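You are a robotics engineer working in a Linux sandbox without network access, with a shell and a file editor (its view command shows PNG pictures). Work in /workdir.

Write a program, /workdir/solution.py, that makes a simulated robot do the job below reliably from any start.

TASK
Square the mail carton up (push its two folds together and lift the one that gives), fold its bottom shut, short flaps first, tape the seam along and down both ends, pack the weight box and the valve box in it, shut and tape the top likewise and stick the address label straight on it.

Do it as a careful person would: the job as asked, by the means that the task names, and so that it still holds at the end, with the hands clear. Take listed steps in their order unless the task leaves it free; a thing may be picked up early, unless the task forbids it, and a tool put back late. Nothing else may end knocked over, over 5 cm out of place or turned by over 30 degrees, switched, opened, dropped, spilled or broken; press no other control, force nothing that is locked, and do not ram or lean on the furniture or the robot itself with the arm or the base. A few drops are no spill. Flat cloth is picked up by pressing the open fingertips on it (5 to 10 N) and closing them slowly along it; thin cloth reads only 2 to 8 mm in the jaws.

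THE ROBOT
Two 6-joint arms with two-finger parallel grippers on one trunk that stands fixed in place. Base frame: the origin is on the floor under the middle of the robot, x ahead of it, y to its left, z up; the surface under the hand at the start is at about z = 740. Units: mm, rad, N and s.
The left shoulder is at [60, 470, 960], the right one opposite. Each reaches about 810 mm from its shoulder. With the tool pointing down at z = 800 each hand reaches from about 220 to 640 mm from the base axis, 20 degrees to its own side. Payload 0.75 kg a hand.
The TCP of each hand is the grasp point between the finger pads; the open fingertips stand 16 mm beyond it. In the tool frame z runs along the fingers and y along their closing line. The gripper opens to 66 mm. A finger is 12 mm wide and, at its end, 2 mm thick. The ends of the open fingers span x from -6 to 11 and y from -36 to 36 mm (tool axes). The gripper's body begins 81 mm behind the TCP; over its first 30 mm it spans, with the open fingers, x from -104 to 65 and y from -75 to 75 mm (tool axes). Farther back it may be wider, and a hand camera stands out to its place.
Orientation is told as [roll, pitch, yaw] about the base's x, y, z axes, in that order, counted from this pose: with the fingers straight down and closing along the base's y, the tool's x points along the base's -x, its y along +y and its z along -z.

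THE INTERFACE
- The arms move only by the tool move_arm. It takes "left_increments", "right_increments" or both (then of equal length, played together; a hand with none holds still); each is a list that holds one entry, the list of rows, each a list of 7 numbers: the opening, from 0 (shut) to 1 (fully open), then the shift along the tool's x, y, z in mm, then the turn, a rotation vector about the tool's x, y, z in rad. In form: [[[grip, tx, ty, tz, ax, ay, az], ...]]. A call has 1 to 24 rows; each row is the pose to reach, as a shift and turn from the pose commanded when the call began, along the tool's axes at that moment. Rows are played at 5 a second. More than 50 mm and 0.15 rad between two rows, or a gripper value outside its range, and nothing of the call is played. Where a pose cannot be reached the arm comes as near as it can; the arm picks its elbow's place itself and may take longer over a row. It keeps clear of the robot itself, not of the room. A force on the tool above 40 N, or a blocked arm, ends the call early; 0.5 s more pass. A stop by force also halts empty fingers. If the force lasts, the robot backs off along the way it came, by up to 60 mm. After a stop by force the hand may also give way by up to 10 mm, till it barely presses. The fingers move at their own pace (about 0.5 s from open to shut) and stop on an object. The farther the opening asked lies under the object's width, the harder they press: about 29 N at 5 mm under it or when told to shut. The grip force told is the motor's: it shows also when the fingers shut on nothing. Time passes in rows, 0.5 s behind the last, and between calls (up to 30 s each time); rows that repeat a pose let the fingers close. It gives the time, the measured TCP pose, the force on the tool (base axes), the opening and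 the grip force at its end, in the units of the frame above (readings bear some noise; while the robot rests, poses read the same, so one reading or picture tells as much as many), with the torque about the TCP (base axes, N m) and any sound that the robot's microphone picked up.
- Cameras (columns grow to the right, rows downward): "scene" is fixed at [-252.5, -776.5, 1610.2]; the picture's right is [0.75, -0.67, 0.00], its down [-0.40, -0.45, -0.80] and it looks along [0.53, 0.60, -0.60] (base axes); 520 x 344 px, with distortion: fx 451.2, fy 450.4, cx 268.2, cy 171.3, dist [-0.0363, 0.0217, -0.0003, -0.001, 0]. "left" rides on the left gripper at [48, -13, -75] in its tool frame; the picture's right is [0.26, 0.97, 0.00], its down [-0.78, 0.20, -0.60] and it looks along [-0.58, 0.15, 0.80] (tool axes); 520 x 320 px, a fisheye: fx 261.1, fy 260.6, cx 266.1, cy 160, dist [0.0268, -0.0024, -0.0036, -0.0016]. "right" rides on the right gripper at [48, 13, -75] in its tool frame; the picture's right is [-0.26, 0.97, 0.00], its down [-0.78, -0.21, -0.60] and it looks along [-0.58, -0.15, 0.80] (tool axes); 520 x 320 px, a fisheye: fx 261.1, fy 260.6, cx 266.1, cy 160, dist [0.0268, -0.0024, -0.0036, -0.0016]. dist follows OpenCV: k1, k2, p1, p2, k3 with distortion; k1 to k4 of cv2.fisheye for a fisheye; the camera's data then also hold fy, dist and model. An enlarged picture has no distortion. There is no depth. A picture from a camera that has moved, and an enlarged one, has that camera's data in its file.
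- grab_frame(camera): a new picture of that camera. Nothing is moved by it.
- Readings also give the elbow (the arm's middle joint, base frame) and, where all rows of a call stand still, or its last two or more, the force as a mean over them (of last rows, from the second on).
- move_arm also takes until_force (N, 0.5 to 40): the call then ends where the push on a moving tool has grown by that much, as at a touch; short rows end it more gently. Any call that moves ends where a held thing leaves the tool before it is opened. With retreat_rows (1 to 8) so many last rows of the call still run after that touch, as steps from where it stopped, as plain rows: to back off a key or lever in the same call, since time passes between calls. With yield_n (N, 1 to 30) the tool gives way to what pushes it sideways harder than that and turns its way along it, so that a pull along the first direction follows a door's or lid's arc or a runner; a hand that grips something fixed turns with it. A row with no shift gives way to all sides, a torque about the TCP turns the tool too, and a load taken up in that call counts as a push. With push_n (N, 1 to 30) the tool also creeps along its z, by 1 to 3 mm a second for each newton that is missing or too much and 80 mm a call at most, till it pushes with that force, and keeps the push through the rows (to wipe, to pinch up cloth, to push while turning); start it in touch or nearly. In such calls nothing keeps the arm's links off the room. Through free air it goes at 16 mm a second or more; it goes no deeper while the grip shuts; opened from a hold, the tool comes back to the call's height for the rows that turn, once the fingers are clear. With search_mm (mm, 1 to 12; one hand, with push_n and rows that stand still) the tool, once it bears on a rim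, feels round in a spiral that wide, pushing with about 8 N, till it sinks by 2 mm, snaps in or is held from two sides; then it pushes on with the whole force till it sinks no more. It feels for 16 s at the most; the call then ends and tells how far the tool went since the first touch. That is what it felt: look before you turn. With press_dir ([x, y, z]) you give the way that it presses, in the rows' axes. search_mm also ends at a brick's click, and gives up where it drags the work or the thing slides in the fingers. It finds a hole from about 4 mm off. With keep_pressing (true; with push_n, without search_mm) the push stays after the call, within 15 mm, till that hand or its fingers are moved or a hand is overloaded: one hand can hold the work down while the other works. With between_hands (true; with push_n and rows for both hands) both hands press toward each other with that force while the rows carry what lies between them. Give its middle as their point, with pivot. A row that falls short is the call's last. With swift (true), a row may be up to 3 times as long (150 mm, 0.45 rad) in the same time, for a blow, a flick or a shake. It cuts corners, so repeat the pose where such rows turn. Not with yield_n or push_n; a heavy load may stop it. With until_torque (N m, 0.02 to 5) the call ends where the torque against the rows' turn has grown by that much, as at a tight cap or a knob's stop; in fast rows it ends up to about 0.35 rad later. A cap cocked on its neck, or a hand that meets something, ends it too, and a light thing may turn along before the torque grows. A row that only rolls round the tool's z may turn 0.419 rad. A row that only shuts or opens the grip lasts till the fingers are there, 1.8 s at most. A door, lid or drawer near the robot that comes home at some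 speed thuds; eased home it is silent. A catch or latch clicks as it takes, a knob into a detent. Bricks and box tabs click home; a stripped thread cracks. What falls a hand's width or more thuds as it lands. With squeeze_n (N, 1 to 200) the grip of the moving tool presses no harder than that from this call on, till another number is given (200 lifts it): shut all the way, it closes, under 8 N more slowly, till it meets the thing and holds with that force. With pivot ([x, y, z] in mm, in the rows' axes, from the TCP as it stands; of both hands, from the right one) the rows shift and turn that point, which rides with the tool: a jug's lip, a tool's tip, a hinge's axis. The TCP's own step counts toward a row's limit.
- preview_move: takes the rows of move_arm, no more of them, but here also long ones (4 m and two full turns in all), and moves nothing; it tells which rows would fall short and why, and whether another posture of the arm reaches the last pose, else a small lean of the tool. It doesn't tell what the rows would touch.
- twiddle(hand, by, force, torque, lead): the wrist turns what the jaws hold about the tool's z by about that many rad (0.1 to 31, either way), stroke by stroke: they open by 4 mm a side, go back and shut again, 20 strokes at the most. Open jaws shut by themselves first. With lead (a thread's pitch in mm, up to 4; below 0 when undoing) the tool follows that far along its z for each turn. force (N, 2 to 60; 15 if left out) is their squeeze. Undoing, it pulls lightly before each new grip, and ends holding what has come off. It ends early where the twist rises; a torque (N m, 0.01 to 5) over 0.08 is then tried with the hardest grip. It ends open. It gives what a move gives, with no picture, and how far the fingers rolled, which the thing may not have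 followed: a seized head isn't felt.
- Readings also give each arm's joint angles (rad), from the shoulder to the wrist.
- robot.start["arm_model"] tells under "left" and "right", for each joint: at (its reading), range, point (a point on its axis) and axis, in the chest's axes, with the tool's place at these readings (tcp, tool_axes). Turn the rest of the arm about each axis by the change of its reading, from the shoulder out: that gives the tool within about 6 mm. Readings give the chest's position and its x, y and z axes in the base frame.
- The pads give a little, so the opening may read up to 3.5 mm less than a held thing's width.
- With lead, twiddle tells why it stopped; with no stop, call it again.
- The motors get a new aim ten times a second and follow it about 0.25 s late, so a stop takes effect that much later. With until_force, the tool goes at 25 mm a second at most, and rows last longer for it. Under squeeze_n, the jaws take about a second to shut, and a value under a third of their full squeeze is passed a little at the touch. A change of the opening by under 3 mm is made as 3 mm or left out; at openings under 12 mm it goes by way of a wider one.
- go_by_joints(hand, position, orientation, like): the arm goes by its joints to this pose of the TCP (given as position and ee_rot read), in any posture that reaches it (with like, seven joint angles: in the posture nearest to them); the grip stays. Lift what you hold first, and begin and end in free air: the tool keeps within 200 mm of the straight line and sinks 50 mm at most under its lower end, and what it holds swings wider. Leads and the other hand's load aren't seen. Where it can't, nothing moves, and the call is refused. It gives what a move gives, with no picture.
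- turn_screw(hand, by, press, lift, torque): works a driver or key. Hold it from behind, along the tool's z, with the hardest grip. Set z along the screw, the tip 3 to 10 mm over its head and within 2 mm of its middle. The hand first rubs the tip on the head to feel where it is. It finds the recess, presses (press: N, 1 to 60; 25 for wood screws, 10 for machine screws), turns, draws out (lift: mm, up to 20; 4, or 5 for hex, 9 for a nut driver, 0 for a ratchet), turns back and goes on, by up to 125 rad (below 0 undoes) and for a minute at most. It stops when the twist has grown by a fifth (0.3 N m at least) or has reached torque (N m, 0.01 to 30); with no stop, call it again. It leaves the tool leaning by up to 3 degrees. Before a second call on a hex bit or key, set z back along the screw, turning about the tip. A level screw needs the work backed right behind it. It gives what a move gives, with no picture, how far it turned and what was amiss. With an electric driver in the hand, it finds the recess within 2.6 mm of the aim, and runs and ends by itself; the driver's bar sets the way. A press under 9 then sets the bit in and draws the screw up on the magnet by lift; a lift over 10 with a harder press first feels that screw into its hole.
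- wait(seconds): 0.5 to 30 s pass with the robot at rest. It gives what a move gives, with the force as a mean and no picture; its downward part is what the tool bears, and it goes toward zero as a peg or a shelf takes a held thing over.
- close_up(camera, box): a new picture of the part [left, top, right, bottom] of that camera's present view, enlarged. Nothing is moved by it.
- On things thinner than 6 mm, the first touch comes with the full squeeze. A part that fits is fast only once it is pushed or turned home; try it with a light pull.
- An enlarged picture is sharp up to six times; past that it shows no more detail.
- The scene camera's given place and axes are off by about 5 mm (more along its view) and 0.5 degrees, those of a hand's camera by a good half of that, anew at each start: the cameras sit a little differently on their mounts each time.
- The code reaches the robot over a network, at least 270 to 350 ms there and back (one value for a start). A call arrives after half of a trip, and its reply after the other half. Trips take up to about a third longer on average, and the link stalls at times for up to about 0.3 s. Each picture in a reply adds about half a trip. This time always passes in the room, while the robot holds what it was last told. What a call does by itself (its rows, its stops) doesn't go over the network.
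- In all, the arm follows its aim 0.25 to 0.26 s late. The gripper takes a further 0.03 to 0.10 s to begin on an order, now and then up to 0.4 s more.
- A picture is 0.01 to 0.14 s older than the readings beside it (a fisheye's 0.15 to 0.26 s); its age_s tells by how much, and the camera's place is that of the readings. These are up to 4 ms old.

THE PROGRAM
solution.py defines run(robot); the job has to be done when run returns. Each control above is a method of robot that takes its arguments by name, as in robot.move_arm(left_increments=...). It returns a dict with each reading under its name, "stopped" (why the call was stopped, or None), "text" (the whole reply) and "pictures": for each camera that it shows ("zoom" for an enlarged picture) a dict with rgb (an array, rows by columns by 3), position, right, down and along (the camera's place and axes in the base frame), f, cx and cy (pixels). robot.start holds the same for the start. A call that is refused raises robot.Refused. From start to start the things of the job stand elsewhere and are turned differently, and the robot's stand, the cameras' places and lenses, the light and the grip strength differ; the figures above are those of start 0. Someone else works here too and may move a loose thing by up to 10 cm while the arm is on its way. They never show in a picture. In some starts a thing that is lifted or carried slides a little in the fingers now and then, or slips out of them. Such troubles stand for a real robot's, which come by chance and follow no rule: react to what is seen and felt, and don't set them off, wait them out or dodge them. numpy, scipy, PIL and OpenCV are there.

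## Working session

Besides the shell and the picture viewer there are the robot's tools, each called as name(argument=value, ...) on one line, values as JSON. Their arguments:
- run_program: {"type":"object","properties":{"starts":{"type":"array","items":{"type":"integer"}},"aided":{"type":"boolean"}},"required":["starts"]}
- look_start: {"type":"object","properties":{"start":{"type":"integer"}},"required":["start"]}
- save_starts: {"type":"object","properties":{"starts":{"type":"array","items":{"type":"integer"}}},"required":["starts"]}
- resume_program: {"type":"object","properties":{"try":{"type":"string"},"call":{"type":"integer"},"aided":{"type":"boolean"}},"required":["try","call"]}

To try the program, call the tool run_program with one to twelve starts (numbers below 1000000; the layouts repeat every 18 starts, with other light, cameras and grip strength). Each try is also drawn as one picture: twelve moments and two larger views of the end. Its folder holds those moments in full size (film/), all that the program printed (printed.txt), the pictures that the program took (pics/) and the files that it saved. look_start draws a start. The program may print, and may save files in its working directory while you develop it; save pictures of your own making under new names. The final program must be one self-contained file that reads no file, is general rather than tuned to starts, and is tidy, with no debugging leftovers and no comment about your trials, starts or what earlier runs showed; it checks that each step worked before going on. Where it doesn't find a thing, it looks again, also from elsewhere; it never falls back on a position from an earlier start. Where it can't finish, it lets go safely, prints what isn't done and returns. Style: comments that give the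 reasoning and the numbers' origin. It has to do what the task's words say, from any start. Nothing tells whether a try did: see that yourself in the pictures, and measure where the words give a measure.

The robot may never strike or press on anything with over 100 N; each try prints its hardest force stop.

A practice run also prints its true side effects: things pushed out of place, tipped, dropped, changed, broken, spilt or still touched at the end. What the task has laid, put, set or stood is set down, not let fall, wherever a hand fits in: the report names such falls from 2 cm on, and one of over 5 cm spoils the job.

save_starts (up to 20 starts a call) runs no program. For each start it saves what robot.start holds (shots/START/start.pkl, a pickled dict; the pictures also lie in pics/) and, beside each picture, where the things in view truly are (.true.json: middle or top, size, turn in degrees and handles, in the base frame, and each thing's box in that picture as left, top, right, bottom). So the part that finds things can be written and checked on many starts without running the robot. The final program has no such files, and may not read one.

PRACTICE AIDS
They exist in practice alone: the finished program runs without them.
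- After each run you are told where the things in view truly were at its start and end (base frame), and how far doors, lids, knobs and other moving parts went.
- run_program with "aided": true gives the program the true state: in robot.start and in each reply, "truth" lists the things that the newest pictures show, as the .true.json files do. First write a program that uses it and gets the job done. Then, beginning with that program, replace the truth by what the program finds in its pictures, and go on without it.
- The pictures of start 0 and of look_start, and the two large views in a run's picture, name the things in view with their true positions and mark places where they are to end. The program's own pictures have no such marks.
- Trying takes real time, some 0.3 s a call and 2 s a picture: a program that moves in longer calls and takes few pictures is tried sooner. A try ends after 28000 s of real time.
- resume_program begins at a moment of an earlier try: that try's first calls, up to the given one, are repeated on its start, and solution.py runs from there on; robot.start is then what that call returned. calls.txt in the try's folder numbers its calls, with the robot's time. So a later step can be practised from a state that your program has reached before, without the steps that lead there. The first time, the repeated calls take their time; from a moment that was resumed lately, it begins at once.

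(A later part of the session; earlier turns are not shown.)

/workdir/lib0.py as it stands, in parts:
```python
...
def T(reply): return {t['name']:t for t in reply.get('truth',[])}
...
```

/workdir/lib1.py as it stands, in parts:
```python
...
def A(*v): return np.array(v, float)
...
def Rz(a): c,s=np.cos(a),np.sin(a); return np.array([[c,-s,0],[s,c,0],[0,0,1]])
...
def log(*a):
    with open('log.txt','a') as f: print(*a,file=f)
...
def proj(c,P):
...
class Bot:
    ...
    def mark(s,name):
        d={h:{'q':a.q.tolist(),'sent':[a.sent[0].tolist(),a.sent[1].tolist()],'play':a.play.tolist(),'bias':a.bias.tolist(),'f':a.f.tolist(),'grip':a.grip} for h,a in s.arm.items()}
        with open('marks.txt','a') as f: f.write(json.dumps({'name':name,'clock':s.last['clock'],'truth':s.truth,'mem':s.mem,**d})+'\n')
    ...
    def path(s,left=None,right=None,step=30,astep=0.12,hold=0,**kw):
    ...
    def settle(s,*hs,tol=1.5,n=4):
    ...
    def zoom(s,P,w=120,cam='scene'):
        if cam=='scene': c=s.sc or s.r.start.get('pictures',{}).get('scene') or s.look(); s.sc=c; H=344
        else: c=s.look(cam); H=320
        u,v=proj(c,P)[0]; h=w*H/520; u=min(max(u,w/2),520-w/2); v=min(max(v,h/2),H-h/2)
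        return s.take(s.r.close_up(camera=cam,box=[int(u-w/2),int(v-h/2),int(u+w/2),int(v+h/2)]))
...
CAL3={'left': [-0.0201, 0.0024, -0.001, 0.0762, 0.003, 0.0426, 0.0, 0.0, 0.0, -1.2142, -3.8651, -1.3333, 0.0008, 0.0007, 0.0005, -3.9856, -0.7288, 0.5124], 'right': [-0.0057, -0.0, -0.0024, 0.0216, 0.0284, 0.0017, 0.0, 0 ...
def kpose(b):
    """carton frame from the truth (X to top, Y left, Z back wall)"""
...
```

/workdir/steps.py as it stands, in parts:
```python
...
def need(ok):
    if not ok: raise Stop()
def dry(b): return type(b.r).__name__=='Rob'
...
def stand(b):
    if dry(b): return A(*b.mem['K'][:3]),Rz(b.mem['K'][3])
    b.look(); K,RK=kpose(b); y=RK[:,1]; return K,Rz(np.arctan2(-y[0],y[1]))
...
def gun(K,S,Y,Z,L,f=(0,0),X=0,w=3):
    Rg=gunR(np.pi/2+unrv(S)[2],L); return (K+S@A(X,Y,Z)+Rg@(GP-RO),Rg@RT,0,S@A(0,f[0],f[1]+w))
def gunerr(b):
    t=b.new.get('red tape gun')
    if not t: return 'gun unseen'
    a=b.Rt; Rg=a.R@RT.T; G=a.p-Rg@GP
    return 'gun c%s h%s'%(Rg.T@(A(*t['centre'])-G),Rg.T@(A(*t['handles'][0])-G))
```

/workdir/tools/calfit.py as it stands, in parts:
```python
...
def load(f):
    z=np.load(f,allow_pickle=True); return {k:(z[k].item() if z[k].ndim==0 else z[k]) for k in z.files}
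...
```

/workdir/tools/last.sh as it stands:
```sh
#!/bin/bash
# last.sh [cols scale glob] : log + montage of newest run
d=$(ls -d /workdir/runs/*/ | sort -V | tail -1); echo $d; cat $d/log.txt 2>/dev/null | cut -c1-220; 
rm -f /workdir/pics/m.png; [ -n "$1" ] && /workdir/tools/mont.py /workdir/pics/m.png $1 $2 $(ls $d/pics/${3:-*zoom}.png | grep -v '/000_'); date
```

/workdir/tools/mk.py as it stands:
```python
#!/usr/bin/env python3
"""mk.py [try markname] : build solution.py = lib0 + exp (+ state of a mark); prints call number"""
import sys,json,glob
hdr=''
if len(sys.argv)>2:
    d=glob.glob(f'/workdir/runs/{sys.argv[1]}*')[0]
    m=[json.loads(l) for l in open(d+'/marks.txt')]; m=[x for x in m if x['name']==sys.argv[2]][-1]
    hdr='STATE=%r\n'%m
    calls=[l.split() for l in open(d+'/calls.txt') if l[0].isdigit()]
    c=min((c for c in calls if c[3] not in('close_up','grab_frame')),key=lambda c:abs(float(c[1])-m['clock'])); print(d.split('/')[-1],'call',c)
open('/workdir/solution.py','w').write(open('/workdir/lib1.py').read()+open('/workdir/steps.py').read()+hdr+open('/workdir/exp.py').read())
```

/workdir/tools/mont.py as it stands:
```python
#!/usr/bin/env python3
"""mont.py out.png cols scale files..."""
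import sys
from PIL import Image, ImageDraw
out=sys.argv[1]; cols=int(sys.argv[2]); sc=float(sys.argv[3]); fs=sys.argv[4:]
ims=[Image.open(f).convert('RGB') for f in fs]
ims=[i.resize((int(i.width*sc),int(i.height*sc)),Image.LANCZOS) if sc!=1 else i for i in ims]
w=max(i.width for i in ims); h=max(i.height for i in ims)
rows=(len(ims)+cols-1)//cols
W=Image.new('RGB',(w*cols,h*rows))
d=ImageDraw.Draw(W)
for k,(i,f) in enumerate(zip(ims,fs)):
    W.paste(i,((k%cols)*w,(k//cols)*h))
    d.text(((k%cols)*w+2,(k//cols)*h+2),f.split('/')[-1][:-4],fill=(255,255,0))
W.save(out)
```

resume_program(try="050_start3", call=59, aided=true)

```text
start 3: the program ran to its end; ended at 204 s after 12 calls; force stops 0; side effects: mo carton back bottom is still touched; mo carton front bottom is still touched; mo gun is still touched; picture: runs/051_start3/film.png
truly, at the start (base frame, mm): mail carton middle [390.0, -115.0, 742.0], turned -90.0 degrees; weight box middle [420.0, 183.0, 758.0], turned -107.0 degrees; mail carton inside top [345.0, -115.0, 828.0], turned -90.0 degrees; valve box middle [277.0, 147.0, 760.0], turned 64.0 degrees; address label middle [515.0, 130.0, 815.0], turned -90.0 degrees; mail carton left bottom flap middle [300.0, -80.0, 749.0], turned to 0.0 degrees (shut 90.0, open 0.0); label feeder middle [541.0, 130.0, 777.0], turned -90.0 degrees; mail carton front bottom flap middle [296.0, -115.0, 742.0], turned to 0.0 degrees (shut 90.0, open 0.0); mail carton left wall middle [390.0, -80.0, 749.0], turned to 2.0 degrees (shut 90.0, open 0.0); mail carton back bottom flap middle [296.0, -285.0, 752.0], turned to 0.0 degrees (shut 90.0, open 0.0); mail carton left top flap middle [480.0, -80.0, 749.0], turned to 0.0 degrees (shut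 90.0, open 0.0); mail carton back wall middle [390.0, -285.0, 752.0], turned to 178.0 degrees (shut 90.0, open 0.0); mail carton front top flap middle [484.0, -115.0, 742.0], turned to 0.0 degrees (shut 90.0, open 0.0); mail carton back top flap middle [484.0, -285.0, 752.0], turned to 0.0 degrees (shut 90.0, open 0.0)
truly, at the end (base frame, mm): mail carton middle [303.0, -229.0, 876.0], turned -57.0 degrees; weight box middle [420.0, 183.0, 758.0], turned -107.0 degrees; mail carton inside top [376.0, -181.0, 921.0], turned -57.0 degrees; valve box middle [277.0, 147.0, 760.0], turned 64.0 degrees; address label middle [515.0, 130.0, 815.0], turned -90.0 degrees; mail carton left bottom flap middle [332.0, -112.0, 919.0], turned to 94.3 degrees (shut 90.0, open 0.0); mail carton back bottom flap middle [408.0, -151.0, 926.0], turned to 90.4 degrees (shut 90.0, open 0.0); mail carton front bottom flap middle [339.0, -205.0, 926.0], turned to 90.4 degrees (shut 90.0, open 0.0); red tape gun middle [414.0, -237.0, 1081.0], turned -157.0 degrees; mail carton left wall middle [307.0, -77.0, 876.0], turned to 92.1 degrees (shut 90.0, open 0.0); mail carton back wall middle [444.0, -128.0, 876.0], turned to 87.9 degrees (shut 90.0, open 0.0); mail carton right bottom flap middle [416.0, -245.0, 919.0], turned to 94.4 degrees (shut 90.0, open 0.0); mail carton left top flap middle [307.0, -76.0, 786.0], turned to -0.0 degrees (shut 90.0, open 0.0); mail carton right wall middle [441.0, -280.0, 876.0], turned to 92.1 degrees (shut 90.0, open 0.0); mail carton front top flap middle [309.0, -225.0, 782.0], turned to 8.2 degrees (shut 90.0, open 0.0); mail carton right top flap middle [441.0, -280.0, 786.0], turned to 0.0 degrees (shut 90.0, open 0.0)
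truly, parts that move: mail carton left bottom flap turns from 90 (shut) to 0 (open) degrees: 0 at the start, 0 to 94.3 on the way, 94.3 at the end; mail carton front bottom flap turns from 90 (shut) to 0 (open) degrees: 0 at the start, 0 to 90.4 on the way, 90.4 at the end; mail carton left wall turns from 90 (shut) to 0 (open) degrees: 2 at the start, 2 to 92.1 on the way, 92.1 at the end; mail carton back bottom flap turns from 90 (shut) to 0 (open) degrees: 0 at the start, 0 to 90.4 on the way, 90.4 at the end; mail carton left top flap turns from 90 (shut) to 0 (open) degrees: 0 at the start, 0 to 0 on the way, -0 at the end; mail carton back wall turns from 90 (shut) to 0 (open) degrees: 178 at the start, 87.9 to 178 on the way, 87.9 at the end; mail carton front top flap turns from 90 (shut) to 0 (open) degrees: 0 at the start, 0 to 8.2 on the way, 8.2 at the end; mail carton back top flap turns from 90 (shut) to 0 (open) degrees: 0 at the start, 0 to 0 on the way, 0 at the end
```

```bash
cd /workdir && tools/last.sh 3 1
```

```text
/workdir/runs/051_start3/
near 190.7 K [ 381.9 -173.2  876.1] yaw 34.1 X [-0.0, -0.01, -1.0]  bb:90 bw:88 Fb:90 Ft:2 lb:94 lw:92 rb:94 rt:0 rw:92
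gun c[ 1.  -0.3 -0.5] h[-93.  -17.1  -0.5] r p[ 497.9 -320.1 1080.7] e[0.4 1.  0.7] F[-8.7 -2.  -8.6] g21.7
['weight box', 'valve box', 'address label', 'red tape gun', 'label feeder']
touch 193.4 K [ 382.  -173.   876.1] yaw 34.0 X [-0.0, -0.0, -1.0]  bb:90 bw:88 Fb:90 Ft:2 lb:94 lw:92 rb:94 rt:0 rw:92
gun c[ 0.4 -0.6 -0.3] h[-92.7 -18.4   0.4] r p[ 485.5 -301.9 1080. ] e[-0.9  3.3 -0.1] F[11.4 -0.5 -1.3] g21.7
['weight box', 'valve box', 'address label', 'red tape gun', 'label feeder']
up 196.4 K [ 381.9 -173.   876.1] yaw 34.1 X [-0.0, -0.0, -1.0]  bb:90 bw:88 Fb:90 Ft:2 lb:94 lw:92 rb:94 rt:0 rw:92
gun c[ 0.6  0.1 -0.2] h[-92.6 -18.1   0.4] r p[ 485.2 -300.8 1121.1] e[-1.3  4.3 -3.5] F[ 1.7 -2.2 -8.7] g21.7
['weight box', 'valve box', 'address label', 'red tape gun', 'label feeder']
SOUND ['heard: rip']
corner 199.5 K [ 381.7 -173.   876.1] yaw 34.1 X [-0.0, -0.0, -1.0]  bb:90 bw:88 Fb:90 Ft:2 lb:94 lw:92 rb:94 rt:0 rw:92
gun c[-0.3  0.3 -0.3] h[-92.3 -20.1   0.2] r p[ 474.8 -290.  1129.4] e[  5.7 -10.   -7.2] F[11.3 -2.   5.3] g22.0
['weight box', 'valve box', 'address label', 'red tape gun', 'label feeder']
SOUND ['heard: rip']
top 203.1 K [ 373.9 -178.6  875.9] yaw 34.0 X [0.0, 0.0, -1.0]  bb:90 bw:88 Fb:90 Ft:8 lb:94 lt:-0 lw:92 rb:94 rt:0 rw:92
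gun c[ 2.7 -2.3  8.1] h[-90.4 -17.5  -0.7] r p[ 420.2 -213.8 1136.4] e[-0.5 -3.6 -0.2] F[ 0.6 -2.3  4.7] g22.0
['weight box', 'valve box', 'address label', 'red tape gun']
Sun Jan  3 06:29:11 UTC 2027
```

View /workdir/pics/m.png

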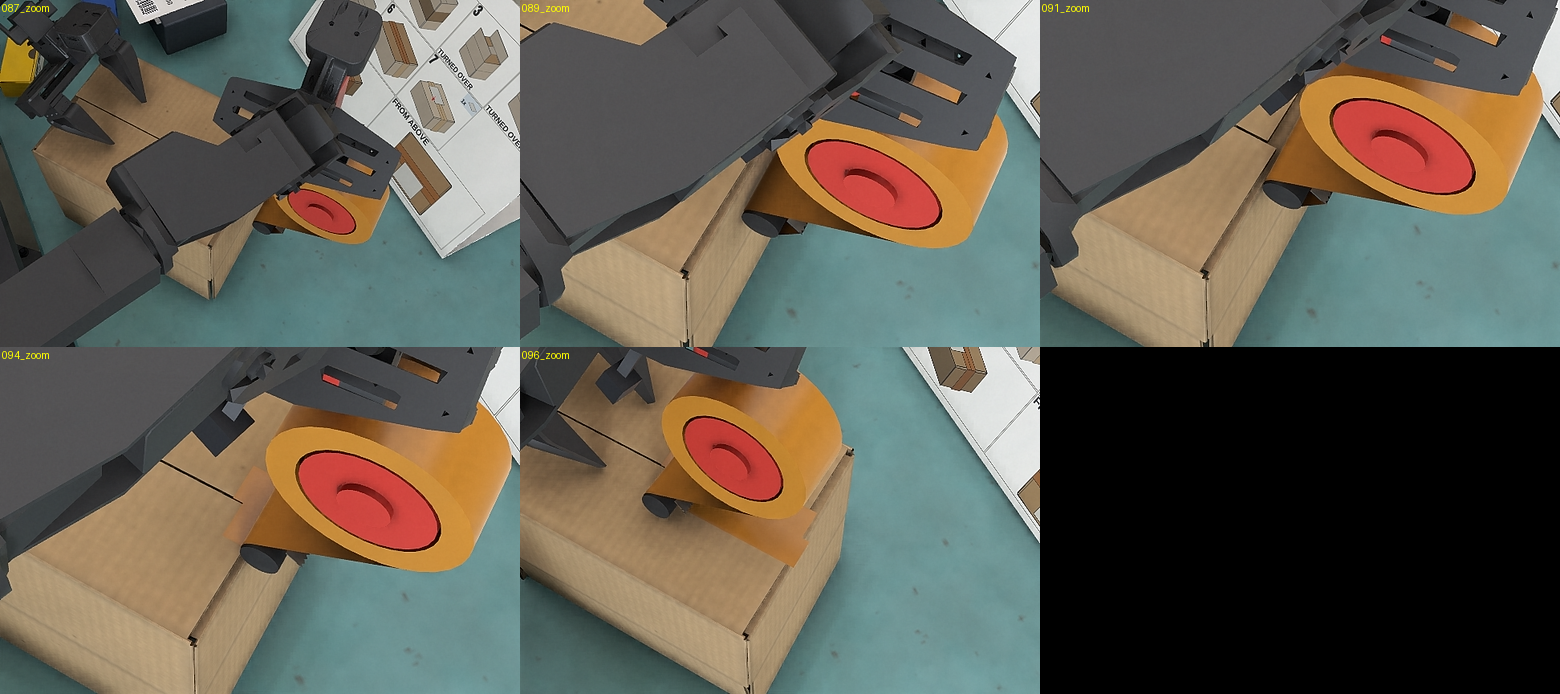

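```bash
cd /workdir
cat > exp.py <<'E'
def run(robot):
    b=Bot(robot,CAL3); K,S=(A(382,-173,876),Rz(RAD(34))) if dry(b) else stand(b)
    g=lambda *a,**k:gun(K,S,*a,**k)
    def look(tag,Y,Z,w=130):
        b.zoom(K+S@A(0,Y,Z),w); K2=kpose(b)[0]; log(tag,'K',S.T@(K2-K),'ro',S.T@(b.Rt.p-b.Rt.R@RT.T@(GP-RO)-K),gunerr(b),b.Rt.gap)
    try:
        need(b.path(right=[g(-135.5,10,0),g(-135.5,10,0,(10,0))],step=5)); look('touch',-130,30,90)
        need(b.path(right=[g(-135.5,25,0,(10,0))],step=4)); look('up',-130,30,90)
        need(b.path(right=[g(-135.5,45,0,(10,0))],step=4)); look('up',-130,30,90)
        need(b.path(right=[g(-150,50,0),g(-190,120,0)],step=6)); look('off',-130,30,90)
    except Stop: log('stop')
E
tools/mk.py 051 near && tools/dry.py 3
```

```text
051_start3 call ['62', '190.7', 's', 'move_arm']
dry ok: 9 calls 10 s
```

resume_program(try="051_start3", call=62, aided=true)

```text
start 3: the program ran to its end; ended at 204 s after 9 calls; force stops 0; side effects: mo carton back bottom is still touched; mo carton front bottom is still touched; mo gun is still touched; picture: runs/052_start3/film.png
truly, at the start (base frame, mm): mail carton middle [390.0, -115.0, 742.0], turned -90.0 degrees; weight box middle [420.0, 183.0, 758.0], turned -107.0 degrees; mail carton inside top [345.0, -115.0, 828.0], turned -90.0 degrees; valve box middle [277.0, 147.0, 760.0], turned 64.0 degrees; address label middle [515.0, 130.0, 815.0], turned -90.0 degrees; mail carton left bottom flap middle [300.0, -80.0, 749.0], turned to 0.0 degrees (shut 90.0, open 0.0); label feeder middle [541.0, 130.0, 777.0], turned -90.0 degrees; mail carton front bottom flap middle [296.0, -115.0, 742.0], turned to 0.0 degrees (shut 90.0, open 0.0); mail carton left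 wall middle [390.0, -80.0, 749.0], turned to 2.0 degrees (shut 90.0, open 0.0); mail carton back bottom flap middle [296.0, -285.0, 752.0], turned to 0.0 degrees (shut 90.0, open 0.0); mail carton left top flap middle [480.0, -80.0, 749.0], turned to 0.0 degrees (shut 90.0, open 0.0); mail carton back wall middle [390.0, -285.0, 752.0], turned to 178.0 degrees (shut 90.0, open 0.0); mail carton front top flap middle [484.0, -115.0, 742.0], turned to 0.0 degrees (shut 90.0, open 0.0); mail carton back top flap middle [484.0, -285.0, 752.0], turned to 0.0 degrees (shut 90.0, open 0.0)
truly, at the end (base frame, mm): mail carton middle [311.0, -223.0, 876.0], turned -57.0 degrees; weight box middle [420.0, 183.0, 758.0], turned -107.0 degrees; mail carton inside top [384.0, -176.0, 921.0], turned -57.0 degrees; valve box middle [277.0, 147.0, 760.0], turned 64.0 degrees; address label middle [515.0, 130.0, 815.0], turned -90.0 degrees; mail carton left bottom flap middle [340.0, -106.0, 920.0], turned to 94.3 degrees (shut 90.0, open 0.0); mail carton back bottom flap middle [416.0, -146.0, 927.0], turned to 90.4 degrees (shut 90.0, open 0.0); mail carton front bottom flap middle [347.0, -200.0, 927.0], turned to 90.4 degrees (shut 90.0, open 0.0); red tape gun middle [518.0, -374.0, 1136.0], turned -58.0 degrees; mail carton left wall middle [315.0, -71.0, 876.0], turned to 92.1 degrees (shut 90.0, open 0.0); mail carton back wall middle [452.0, -122.0, 876.0], turned to 87.9 degrees (shut 90.0, open 0.0); mail carton right bottom flap middle [424.0, -240.0, 920.0], turned to 94.4 degrees (shut 90.0, open 0.0); mail carton right wall middle [449.0, -274.0, 876.0], turned to 92.1 degrees (shut 90.0, open 0.0); mail carton front top flap middle [313.0, -223.0, 783.0], turned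 to 2.0 degrees (shut 90.0, open 0.0); mail carton right top flap middle [449.0, -275.0, 787.0], turned to 0.0 degrees (shut 90.0, open 0.0); label feeder middle [541.0, 130.0, 777.0], turned -90.0 degrees
truly, parts that move: mail carton left bottom flap turns from 90 (shut) to 0 (open) degrees: 0 at the start, 0 to 94.3 on the way, 94.3 at the end; mail carton front bottom flap turns from 90 (shut) to 0 (open) degrees: 0 at the start, 0 to 90.4 on the way, 90.4 at the end; mail carton left wall turns from 90 (shut) to 0 (open) degrees: 2 at the start, 2 to 92.1 on the way, 92.1 at the end; mail carton back bottom flap turns from 90 (shut) to 0 (open) degrees: 0 at the start, 0 to 90.4 on the way, 90.4 at the end; mail carton left top flap turns from 90 (shut) to 0 (open) degrees: 0 at the start, 0 to 0 on the way, 0 at the end; mail carton back wall turns from 90 (shut) to 0 (open) degrees: 178 at the start, 87.9 to 178 on the way, 87.9 at the end; mail carton front top flap turns from 90 (shut) to 0 (open) degrees: 0 at the start, 0 to 2 on the way, 2 at the end; mail carton back top flap turns from 90 (shut) to 0 (open) degrees: 0 at the start, 0 to 0 on the way, 0 at the end
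```

```bash
cd /workdir && tools/last.sh 2 1
```

```text
/workdir/runs/052_start3/
SOUND ['heard: rip']
touch K [0.1 0.2 0. ] ro [  -1.9 -130.     9.5] gun c[ 0.3  0.3 -0.4] h[-93.  -20.   -0.5] 22.0
up K [-0.   0.3  0. ] ro [  -2.1 -128.5   23.5] gun c[ 0.2  0.9 -0.6] h[-92.  -19.5  -0.3] 22.0
up K [-0.   0.3  0. ] ro [  -1.8 -128.8   43.6] gun c[ 0.3  0.6 -0.2] h[-93.  -19.7   0. ] 22.0
SOUND ['heard: snap']
off K [-0.   0.3  0. ] ro [  -0.8 -191.5  120.2] gun c[1.3 0.5 0.1] h[-92.7 -17.5   0.2] 21.7
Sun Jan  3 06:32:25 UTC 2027
```

View /workdir/pics/m.png

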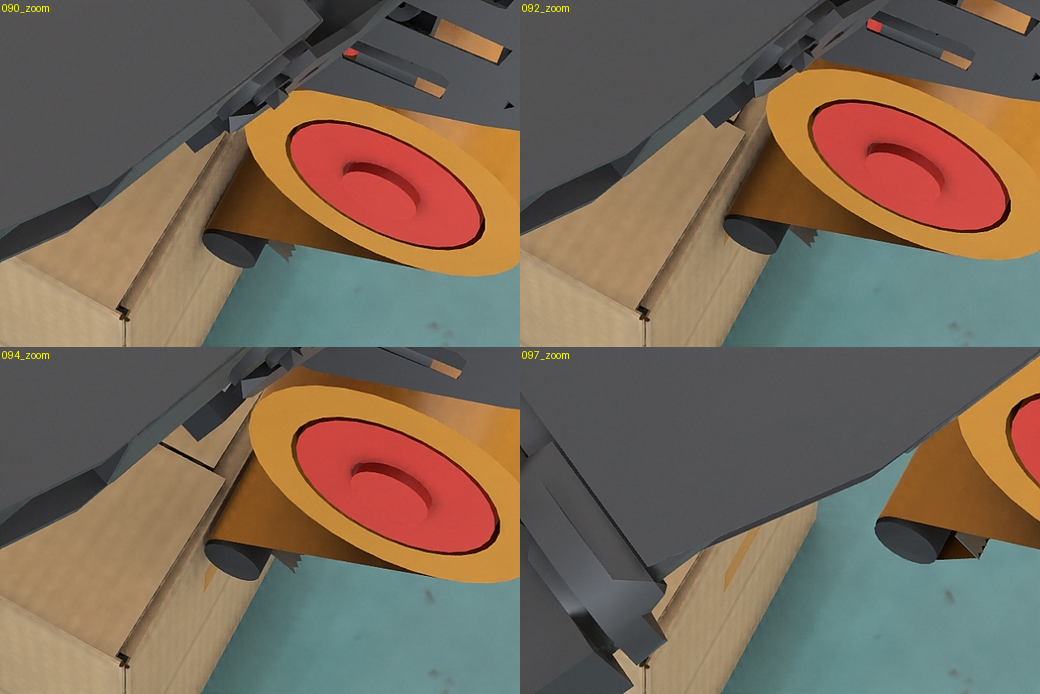

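```bash
cd /workdir && cat > tools/rect.py <<'E'
#!/usr/bin/env python3
"""rect(png, origin, u, v, (u0,u1,v0,v1)) -> rectified view of a plane with a 10 mm tick frame"""
import sys,json,numpy as np,cv2; sys.path.insert(0,'/workdir'); from lib1 import *
def cam(f):
    c=json.load(open(f[:-4]+'.json')); c={k:(np.array(v) if isinstance(v,list) else v) for k,v in c.items()}; c['f']=c.get('f',c.get('fx')); return c
def rect(f,O,u,v,box,s=3):
    c=cam(f); im=cv2.imread(f); U,V=np.meshgrid(np.arange(box[0],box[1],1/s),np.arange(box[3],box[2],-1/s))
    p=proj(c,O+U.reshape(-1,1)*u+V.reshape(-1,1)*v).astype(np.float32); o=cv2.remap(im,p[:,0].reshape(U.shape),p[:,1].reshape(U.shape),cv2.INTER_LINEAR)
    for x in range(int(np.ceil(box[0]/20))*20,box[1],20): cv2.putText(o,str(x),(int((x-box[0])*s),o.shape[0]-3),0,.35,(0,0,255)); cv2.line(o,(int((x-box[0])*s),o.shape[0]),(int((x-box[0])*s),o.shape[0]-16),(0,0,255))
    for y in range(int(np.ceil(box[2]/20))*20,box[3],20): cv2.putText(o,str(y),(2,int((box[3]-y)*s)-2),0,.35,(0,0,255)); cv2.line(o,(0,int((box[3]-y)*s)),(25,int((box[3]-y)*s)),(0,0,255))
    return o
E
python3 - <<'E'
import sys; sys.path.insert(0,'/workdir/tools'); from rect import *
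K=A(382,-173,876); S=Rz(RAD(34))
o=[rect(f'/workdir/runs/052_start3/pics/{n}_zoom.png',K+S@A(0,-123.5,0),S[:,0],S[:,2],(-100,100,-70,70),2) for n in ('094','097')]
o.append(rect('/workdir/runs/051_start3/pics/094_zoom.png',K+A(0,0,54.5),S[:,0],S[:,1],(-100,100,-160,-20),2))
K=A(374,-178.6,876); o.append(rect('/workdir/runs/051_start3/pics/096_zoom.png',K+A(0,0,54.5),S[:,0],S[:,1],(-100,100,-140,0),2))
cv2.imwrite('/workdir/pics/m.png',np.vstack([np.hstack(o[:2]),np.hstack(o[2:])]))
E
```

```text
(no output)
```

View /workdir/pics/m.png

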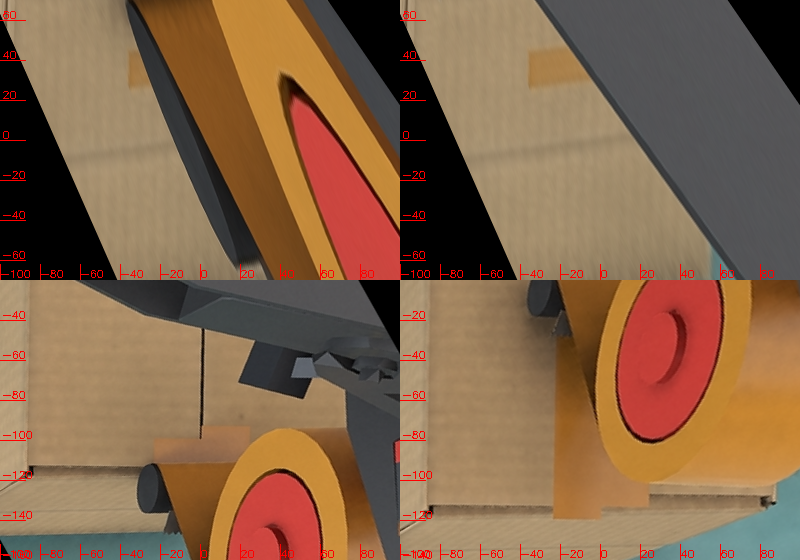

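```bash
cd /workdir
cat > exp.py <<'E'
def run(robot):
    b=Bot(robot,CAL3); K,S=(A(382,-173,876),Rz(RAD(34))) if dry(b) else stand(b)
    g=lambda *a,**k:gun(K,S,*a,**k); L=-.6
    def look(tag,Y,Z,w=130,z=1):
        if z: b.zoom(K+S@A(0,Y,Z),w)
        K2=kpose(b)[0]; log(tag,'K',S.T@(K2-K),'ro',S.T@(b.Rt.p-b.Rt.R@RT.T@(GP-RO)-K),gunerr(b),b.Rt.gap)
    try:
        need(b.path(right=[g(-155,10,L)])); b.settle('right')
        need(b.path(right=[g(-135.5,10,L),g(-135.5,10,L,(10,0))],step=5)); look('touch',-130,30,90)
        for Z in (20,30,40,50): need(b.path(right=[g(-135.5,Z,L,(10,0))],step=4)); look('up',-130,30,90,Z==50)
        for a in (.3,.8,1.3): need(b.path(right=[g(-123.5-12*np.cos(a),56+12*np.sin(a),L,(8*np.cos(a),-6*np.sin(a)))],step=4)); look('corner',-110,40,90,a>1)
        need(b.path(right=[g(-105,66.5,L,(0,-8)),g(-40,66.5,0,(0,-8))],step=8)); look('top',-120,20,110); b.mark('top')
    except Stop: log('stop')
E
tools/mk.py 051 near && tools/dry.py 3
```

```text
051_start3 call ['62', '190.7', 's', 'move_arm']
dry ok: 20 calls 26 s
```

resume_program(try="051_start3", call=62, aided=true)

```text
start 3: the program ran to its end; ended at 219 s after 20 calls; force stops 0; side effects: mo carton back bottom is still touched; mo carton front bottom is still touched; mo gun is still touched; picture: runs/053_start3/film.png
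truly, at the start (base frame, mm): mail carton middle [390.0, -115.0, 742.0], turned -90.0 degrees; weight box middle [420.0, 183.0, 758.0], turned -107.0 degrees; mail carton inside top [345.0, -115.0, 828.0], turned -90.0 degrees; valve box middle [277.0, 147.0, 760.0], turned 64.0 degrees; address label middle [515.0, 130.0, 815.0], turned -90.0 degrees; mail carton left bottom flap middle [300.0, -80.0, 749.0], turned to 0.0 degrees (shut 90.0, open 0.0); label feeder middle [541.0, 130.0, 777.0], turned -90.0 degrees; mail carton front bottom flap middle [296.0, -115.0, 742.0], turned to 0.0 degrees (shut 90.0, open 0.0); mail carton left wall middle [390.0, -80.0, 749.0], turned to 2.0 degrees (shut 90.0, open 0.0); mail carton back bottom flap middle [296.0, -285.0, 752.0], turned to 0.0 degrees (shut 90.0, open 0.0); mail carton left top flap middle [480.0, -80.0, 749.0], turned to 0.0 degrees (shut 90.0, open 0.0); mail carton back wall middle [390.0, -285.0, 752.0], turned to 178.0 degrees (shut 90.0, open 0.0); mail carton front top flap middle [484.0, -115.0, 742.0], turned to 0.0 degrees (shut 90.0, open 0.0); mail carton back top flap middle [484.0, -285.0, 752.0], turned to 0.0 degrees (shut 90.0, open 0.0)
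truly, at the end (base frame, mm): mail carton middle [290.0, -210.0, 876.0], turned -62.0 degrees; weight box middle [420.0, 183.0, 758.0], turned -107.0 degrees; mail carton inside top [366.0, -169.0, 921.0], turned -62.0 degrees; valve box middle [277.0, 147.0, 760.0], turned 64.0 degrees; address label middle [515.0, 130.0, 815.0], turned -90.0 degrees; mail carton left bottom flap middle [329.0, -96.0, 920.0], turned to 94.3 degrees (shut 90.0, open 0.0); mail carton back bottom flap middle [402.0, -143.0, 927.0], turned to 90.4 degrees (shut 90.0, open 0.0); mail carton front bottom flap middle [328.0, -190.0, 927.0], turned to 90.4 degrees (shut 90.0, open 0.0); red tape gun middle [445.0, -276.0, 1082.0], turned -79.0 degrees; mail carton back wall middle [440.0, -123.0, 876.0], turned to 87.9 degrees (shut 90.0, open 0.0); mail carton left wall middle [308.0, -59.0, 876.0], turned to 92.1 degrees (shut 90.0, open 0.0); mail carton right bottom flap middle [400.0, -237.0, 920.0], turned to 94.4 degrees (shut 90.0, open 0.0); mail carton right wall middle [422.0, -274.0, 876.0], turned to 92.1 degrees (shut 90.0, open 0.0); mail carton front top flap middle [292.0, -209.0, 783.0], turned to 3.0 degrees (shut 90.0, open 0.0); mail carton right top flap middle [422.0, -274.0, 787.0], turned to 0.0 degrees (shut 90.0, open 0.0); label feeder middle [541.0, 130.0, 777.0], turned -90.0 degrees
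truly, parts that move: mail carton left bottom flap turns from 90 (shut) to 0 (open) degrees: 0 at the start, 0 to 94.3 on the way, 94.3 at the end; mail carton front bottom flap turns from 90 (shut) to 0 (open) degrees: 0 at the start, 0 to 90.4 on the way, 90.4 at the end; mail carton left wall turns from 90 (shut) to 0 (open) degrees: 2 at the start, 2 to 92.1 on the way, 92.1 at the end; mail carton back bottom flap turns from 90 (shut) to 0 (open) degrees: 0 at the start, 0 to 90.4 on the way, 90.4 at the end; mail carton left top flap turns from 90 (shut) to 0 (open) degrees: 0 at the start, 0 to 0 on the way, 0 at the end; mail carton back wall turns from 90 (shut) to 0 (open) degrees: 178 at the start, 87.9 to 178 on the way, 87.9 at the end; mail carton front top flap turns from 90 (shut) to 0 (open) degrees: 0 at the start, 0 to 3 on the way, 3 at the end; mail carton back top flap turns from 90 (shut) to 0 (open) degrees: 0 at the start, 0 to 0.7 on the way, 0.6 at the end
```

```bash
cd /workdir && tools/last.sh 2 1
```

```text
/workdir/runs/053_start3/
SOUND ['heard: rip']
touch K [-0.   0.3  0. ] ro [  -2.1 -129.2   10.3] gun c[-0.1  2.4 -0.3] h[-92.8 -19.1   0. ] 22.0
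up K [-0.   0.3  0. ] ro [  -3.5 -128.5   16.7] gun c[0.3 2.7 0.4] h[-92.6 -20.    0.1] 22.0
SOUND ['heard: rip']
up K [-0.   0.3  0. ] ro [  -4.3 -128.6   26.5] gun c[ 0.2  2.6 -0.1] h[-93.1 -19.3   0.4] 22.0
up K [-0.   0.3  0. ] ro [  -3.7 -128.4   36.8] gun c[-0.1  3.2 -0.1] h[-92.6 -20.1   0.7] 22.0
SOUND ['heard: rip']
up K [-0.   0.3  0. ] ro [  -3.8 -128.1   46.6] gun c[ 0.1  2.8 -0.7] h[-92.9 -19.6   0.6] 22.0
corner K [-0.   0.3  0. ] ro [  -4.5 -127.8   55.1] gun c[ 0.   3.4 -0.3] h[-92.2 -19.    0.7] 22.0
corner K [-0.   0.3  0. ] ro [  -4.5 -127.7   57.1] gun c[ 0.1  4.  -0.3] h[-92.4 -20.    0.2] 22.0
corner K [-0.   0.6  0.1] ro [  -3.8 -127.7   59. ] gun c[ 0.1  2.7 -0.5] h[-92.7 -19.4   0.4] 22.0
SOUND ['heard: rip']
top K [-10.5  14.8   0. ] ro [ -8.8 -67.2  57.5] gun c[-3.5 12.4  2.2] h[-90.4 -25.5  -3.5] 27.3
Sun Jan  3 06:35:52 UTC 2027
```

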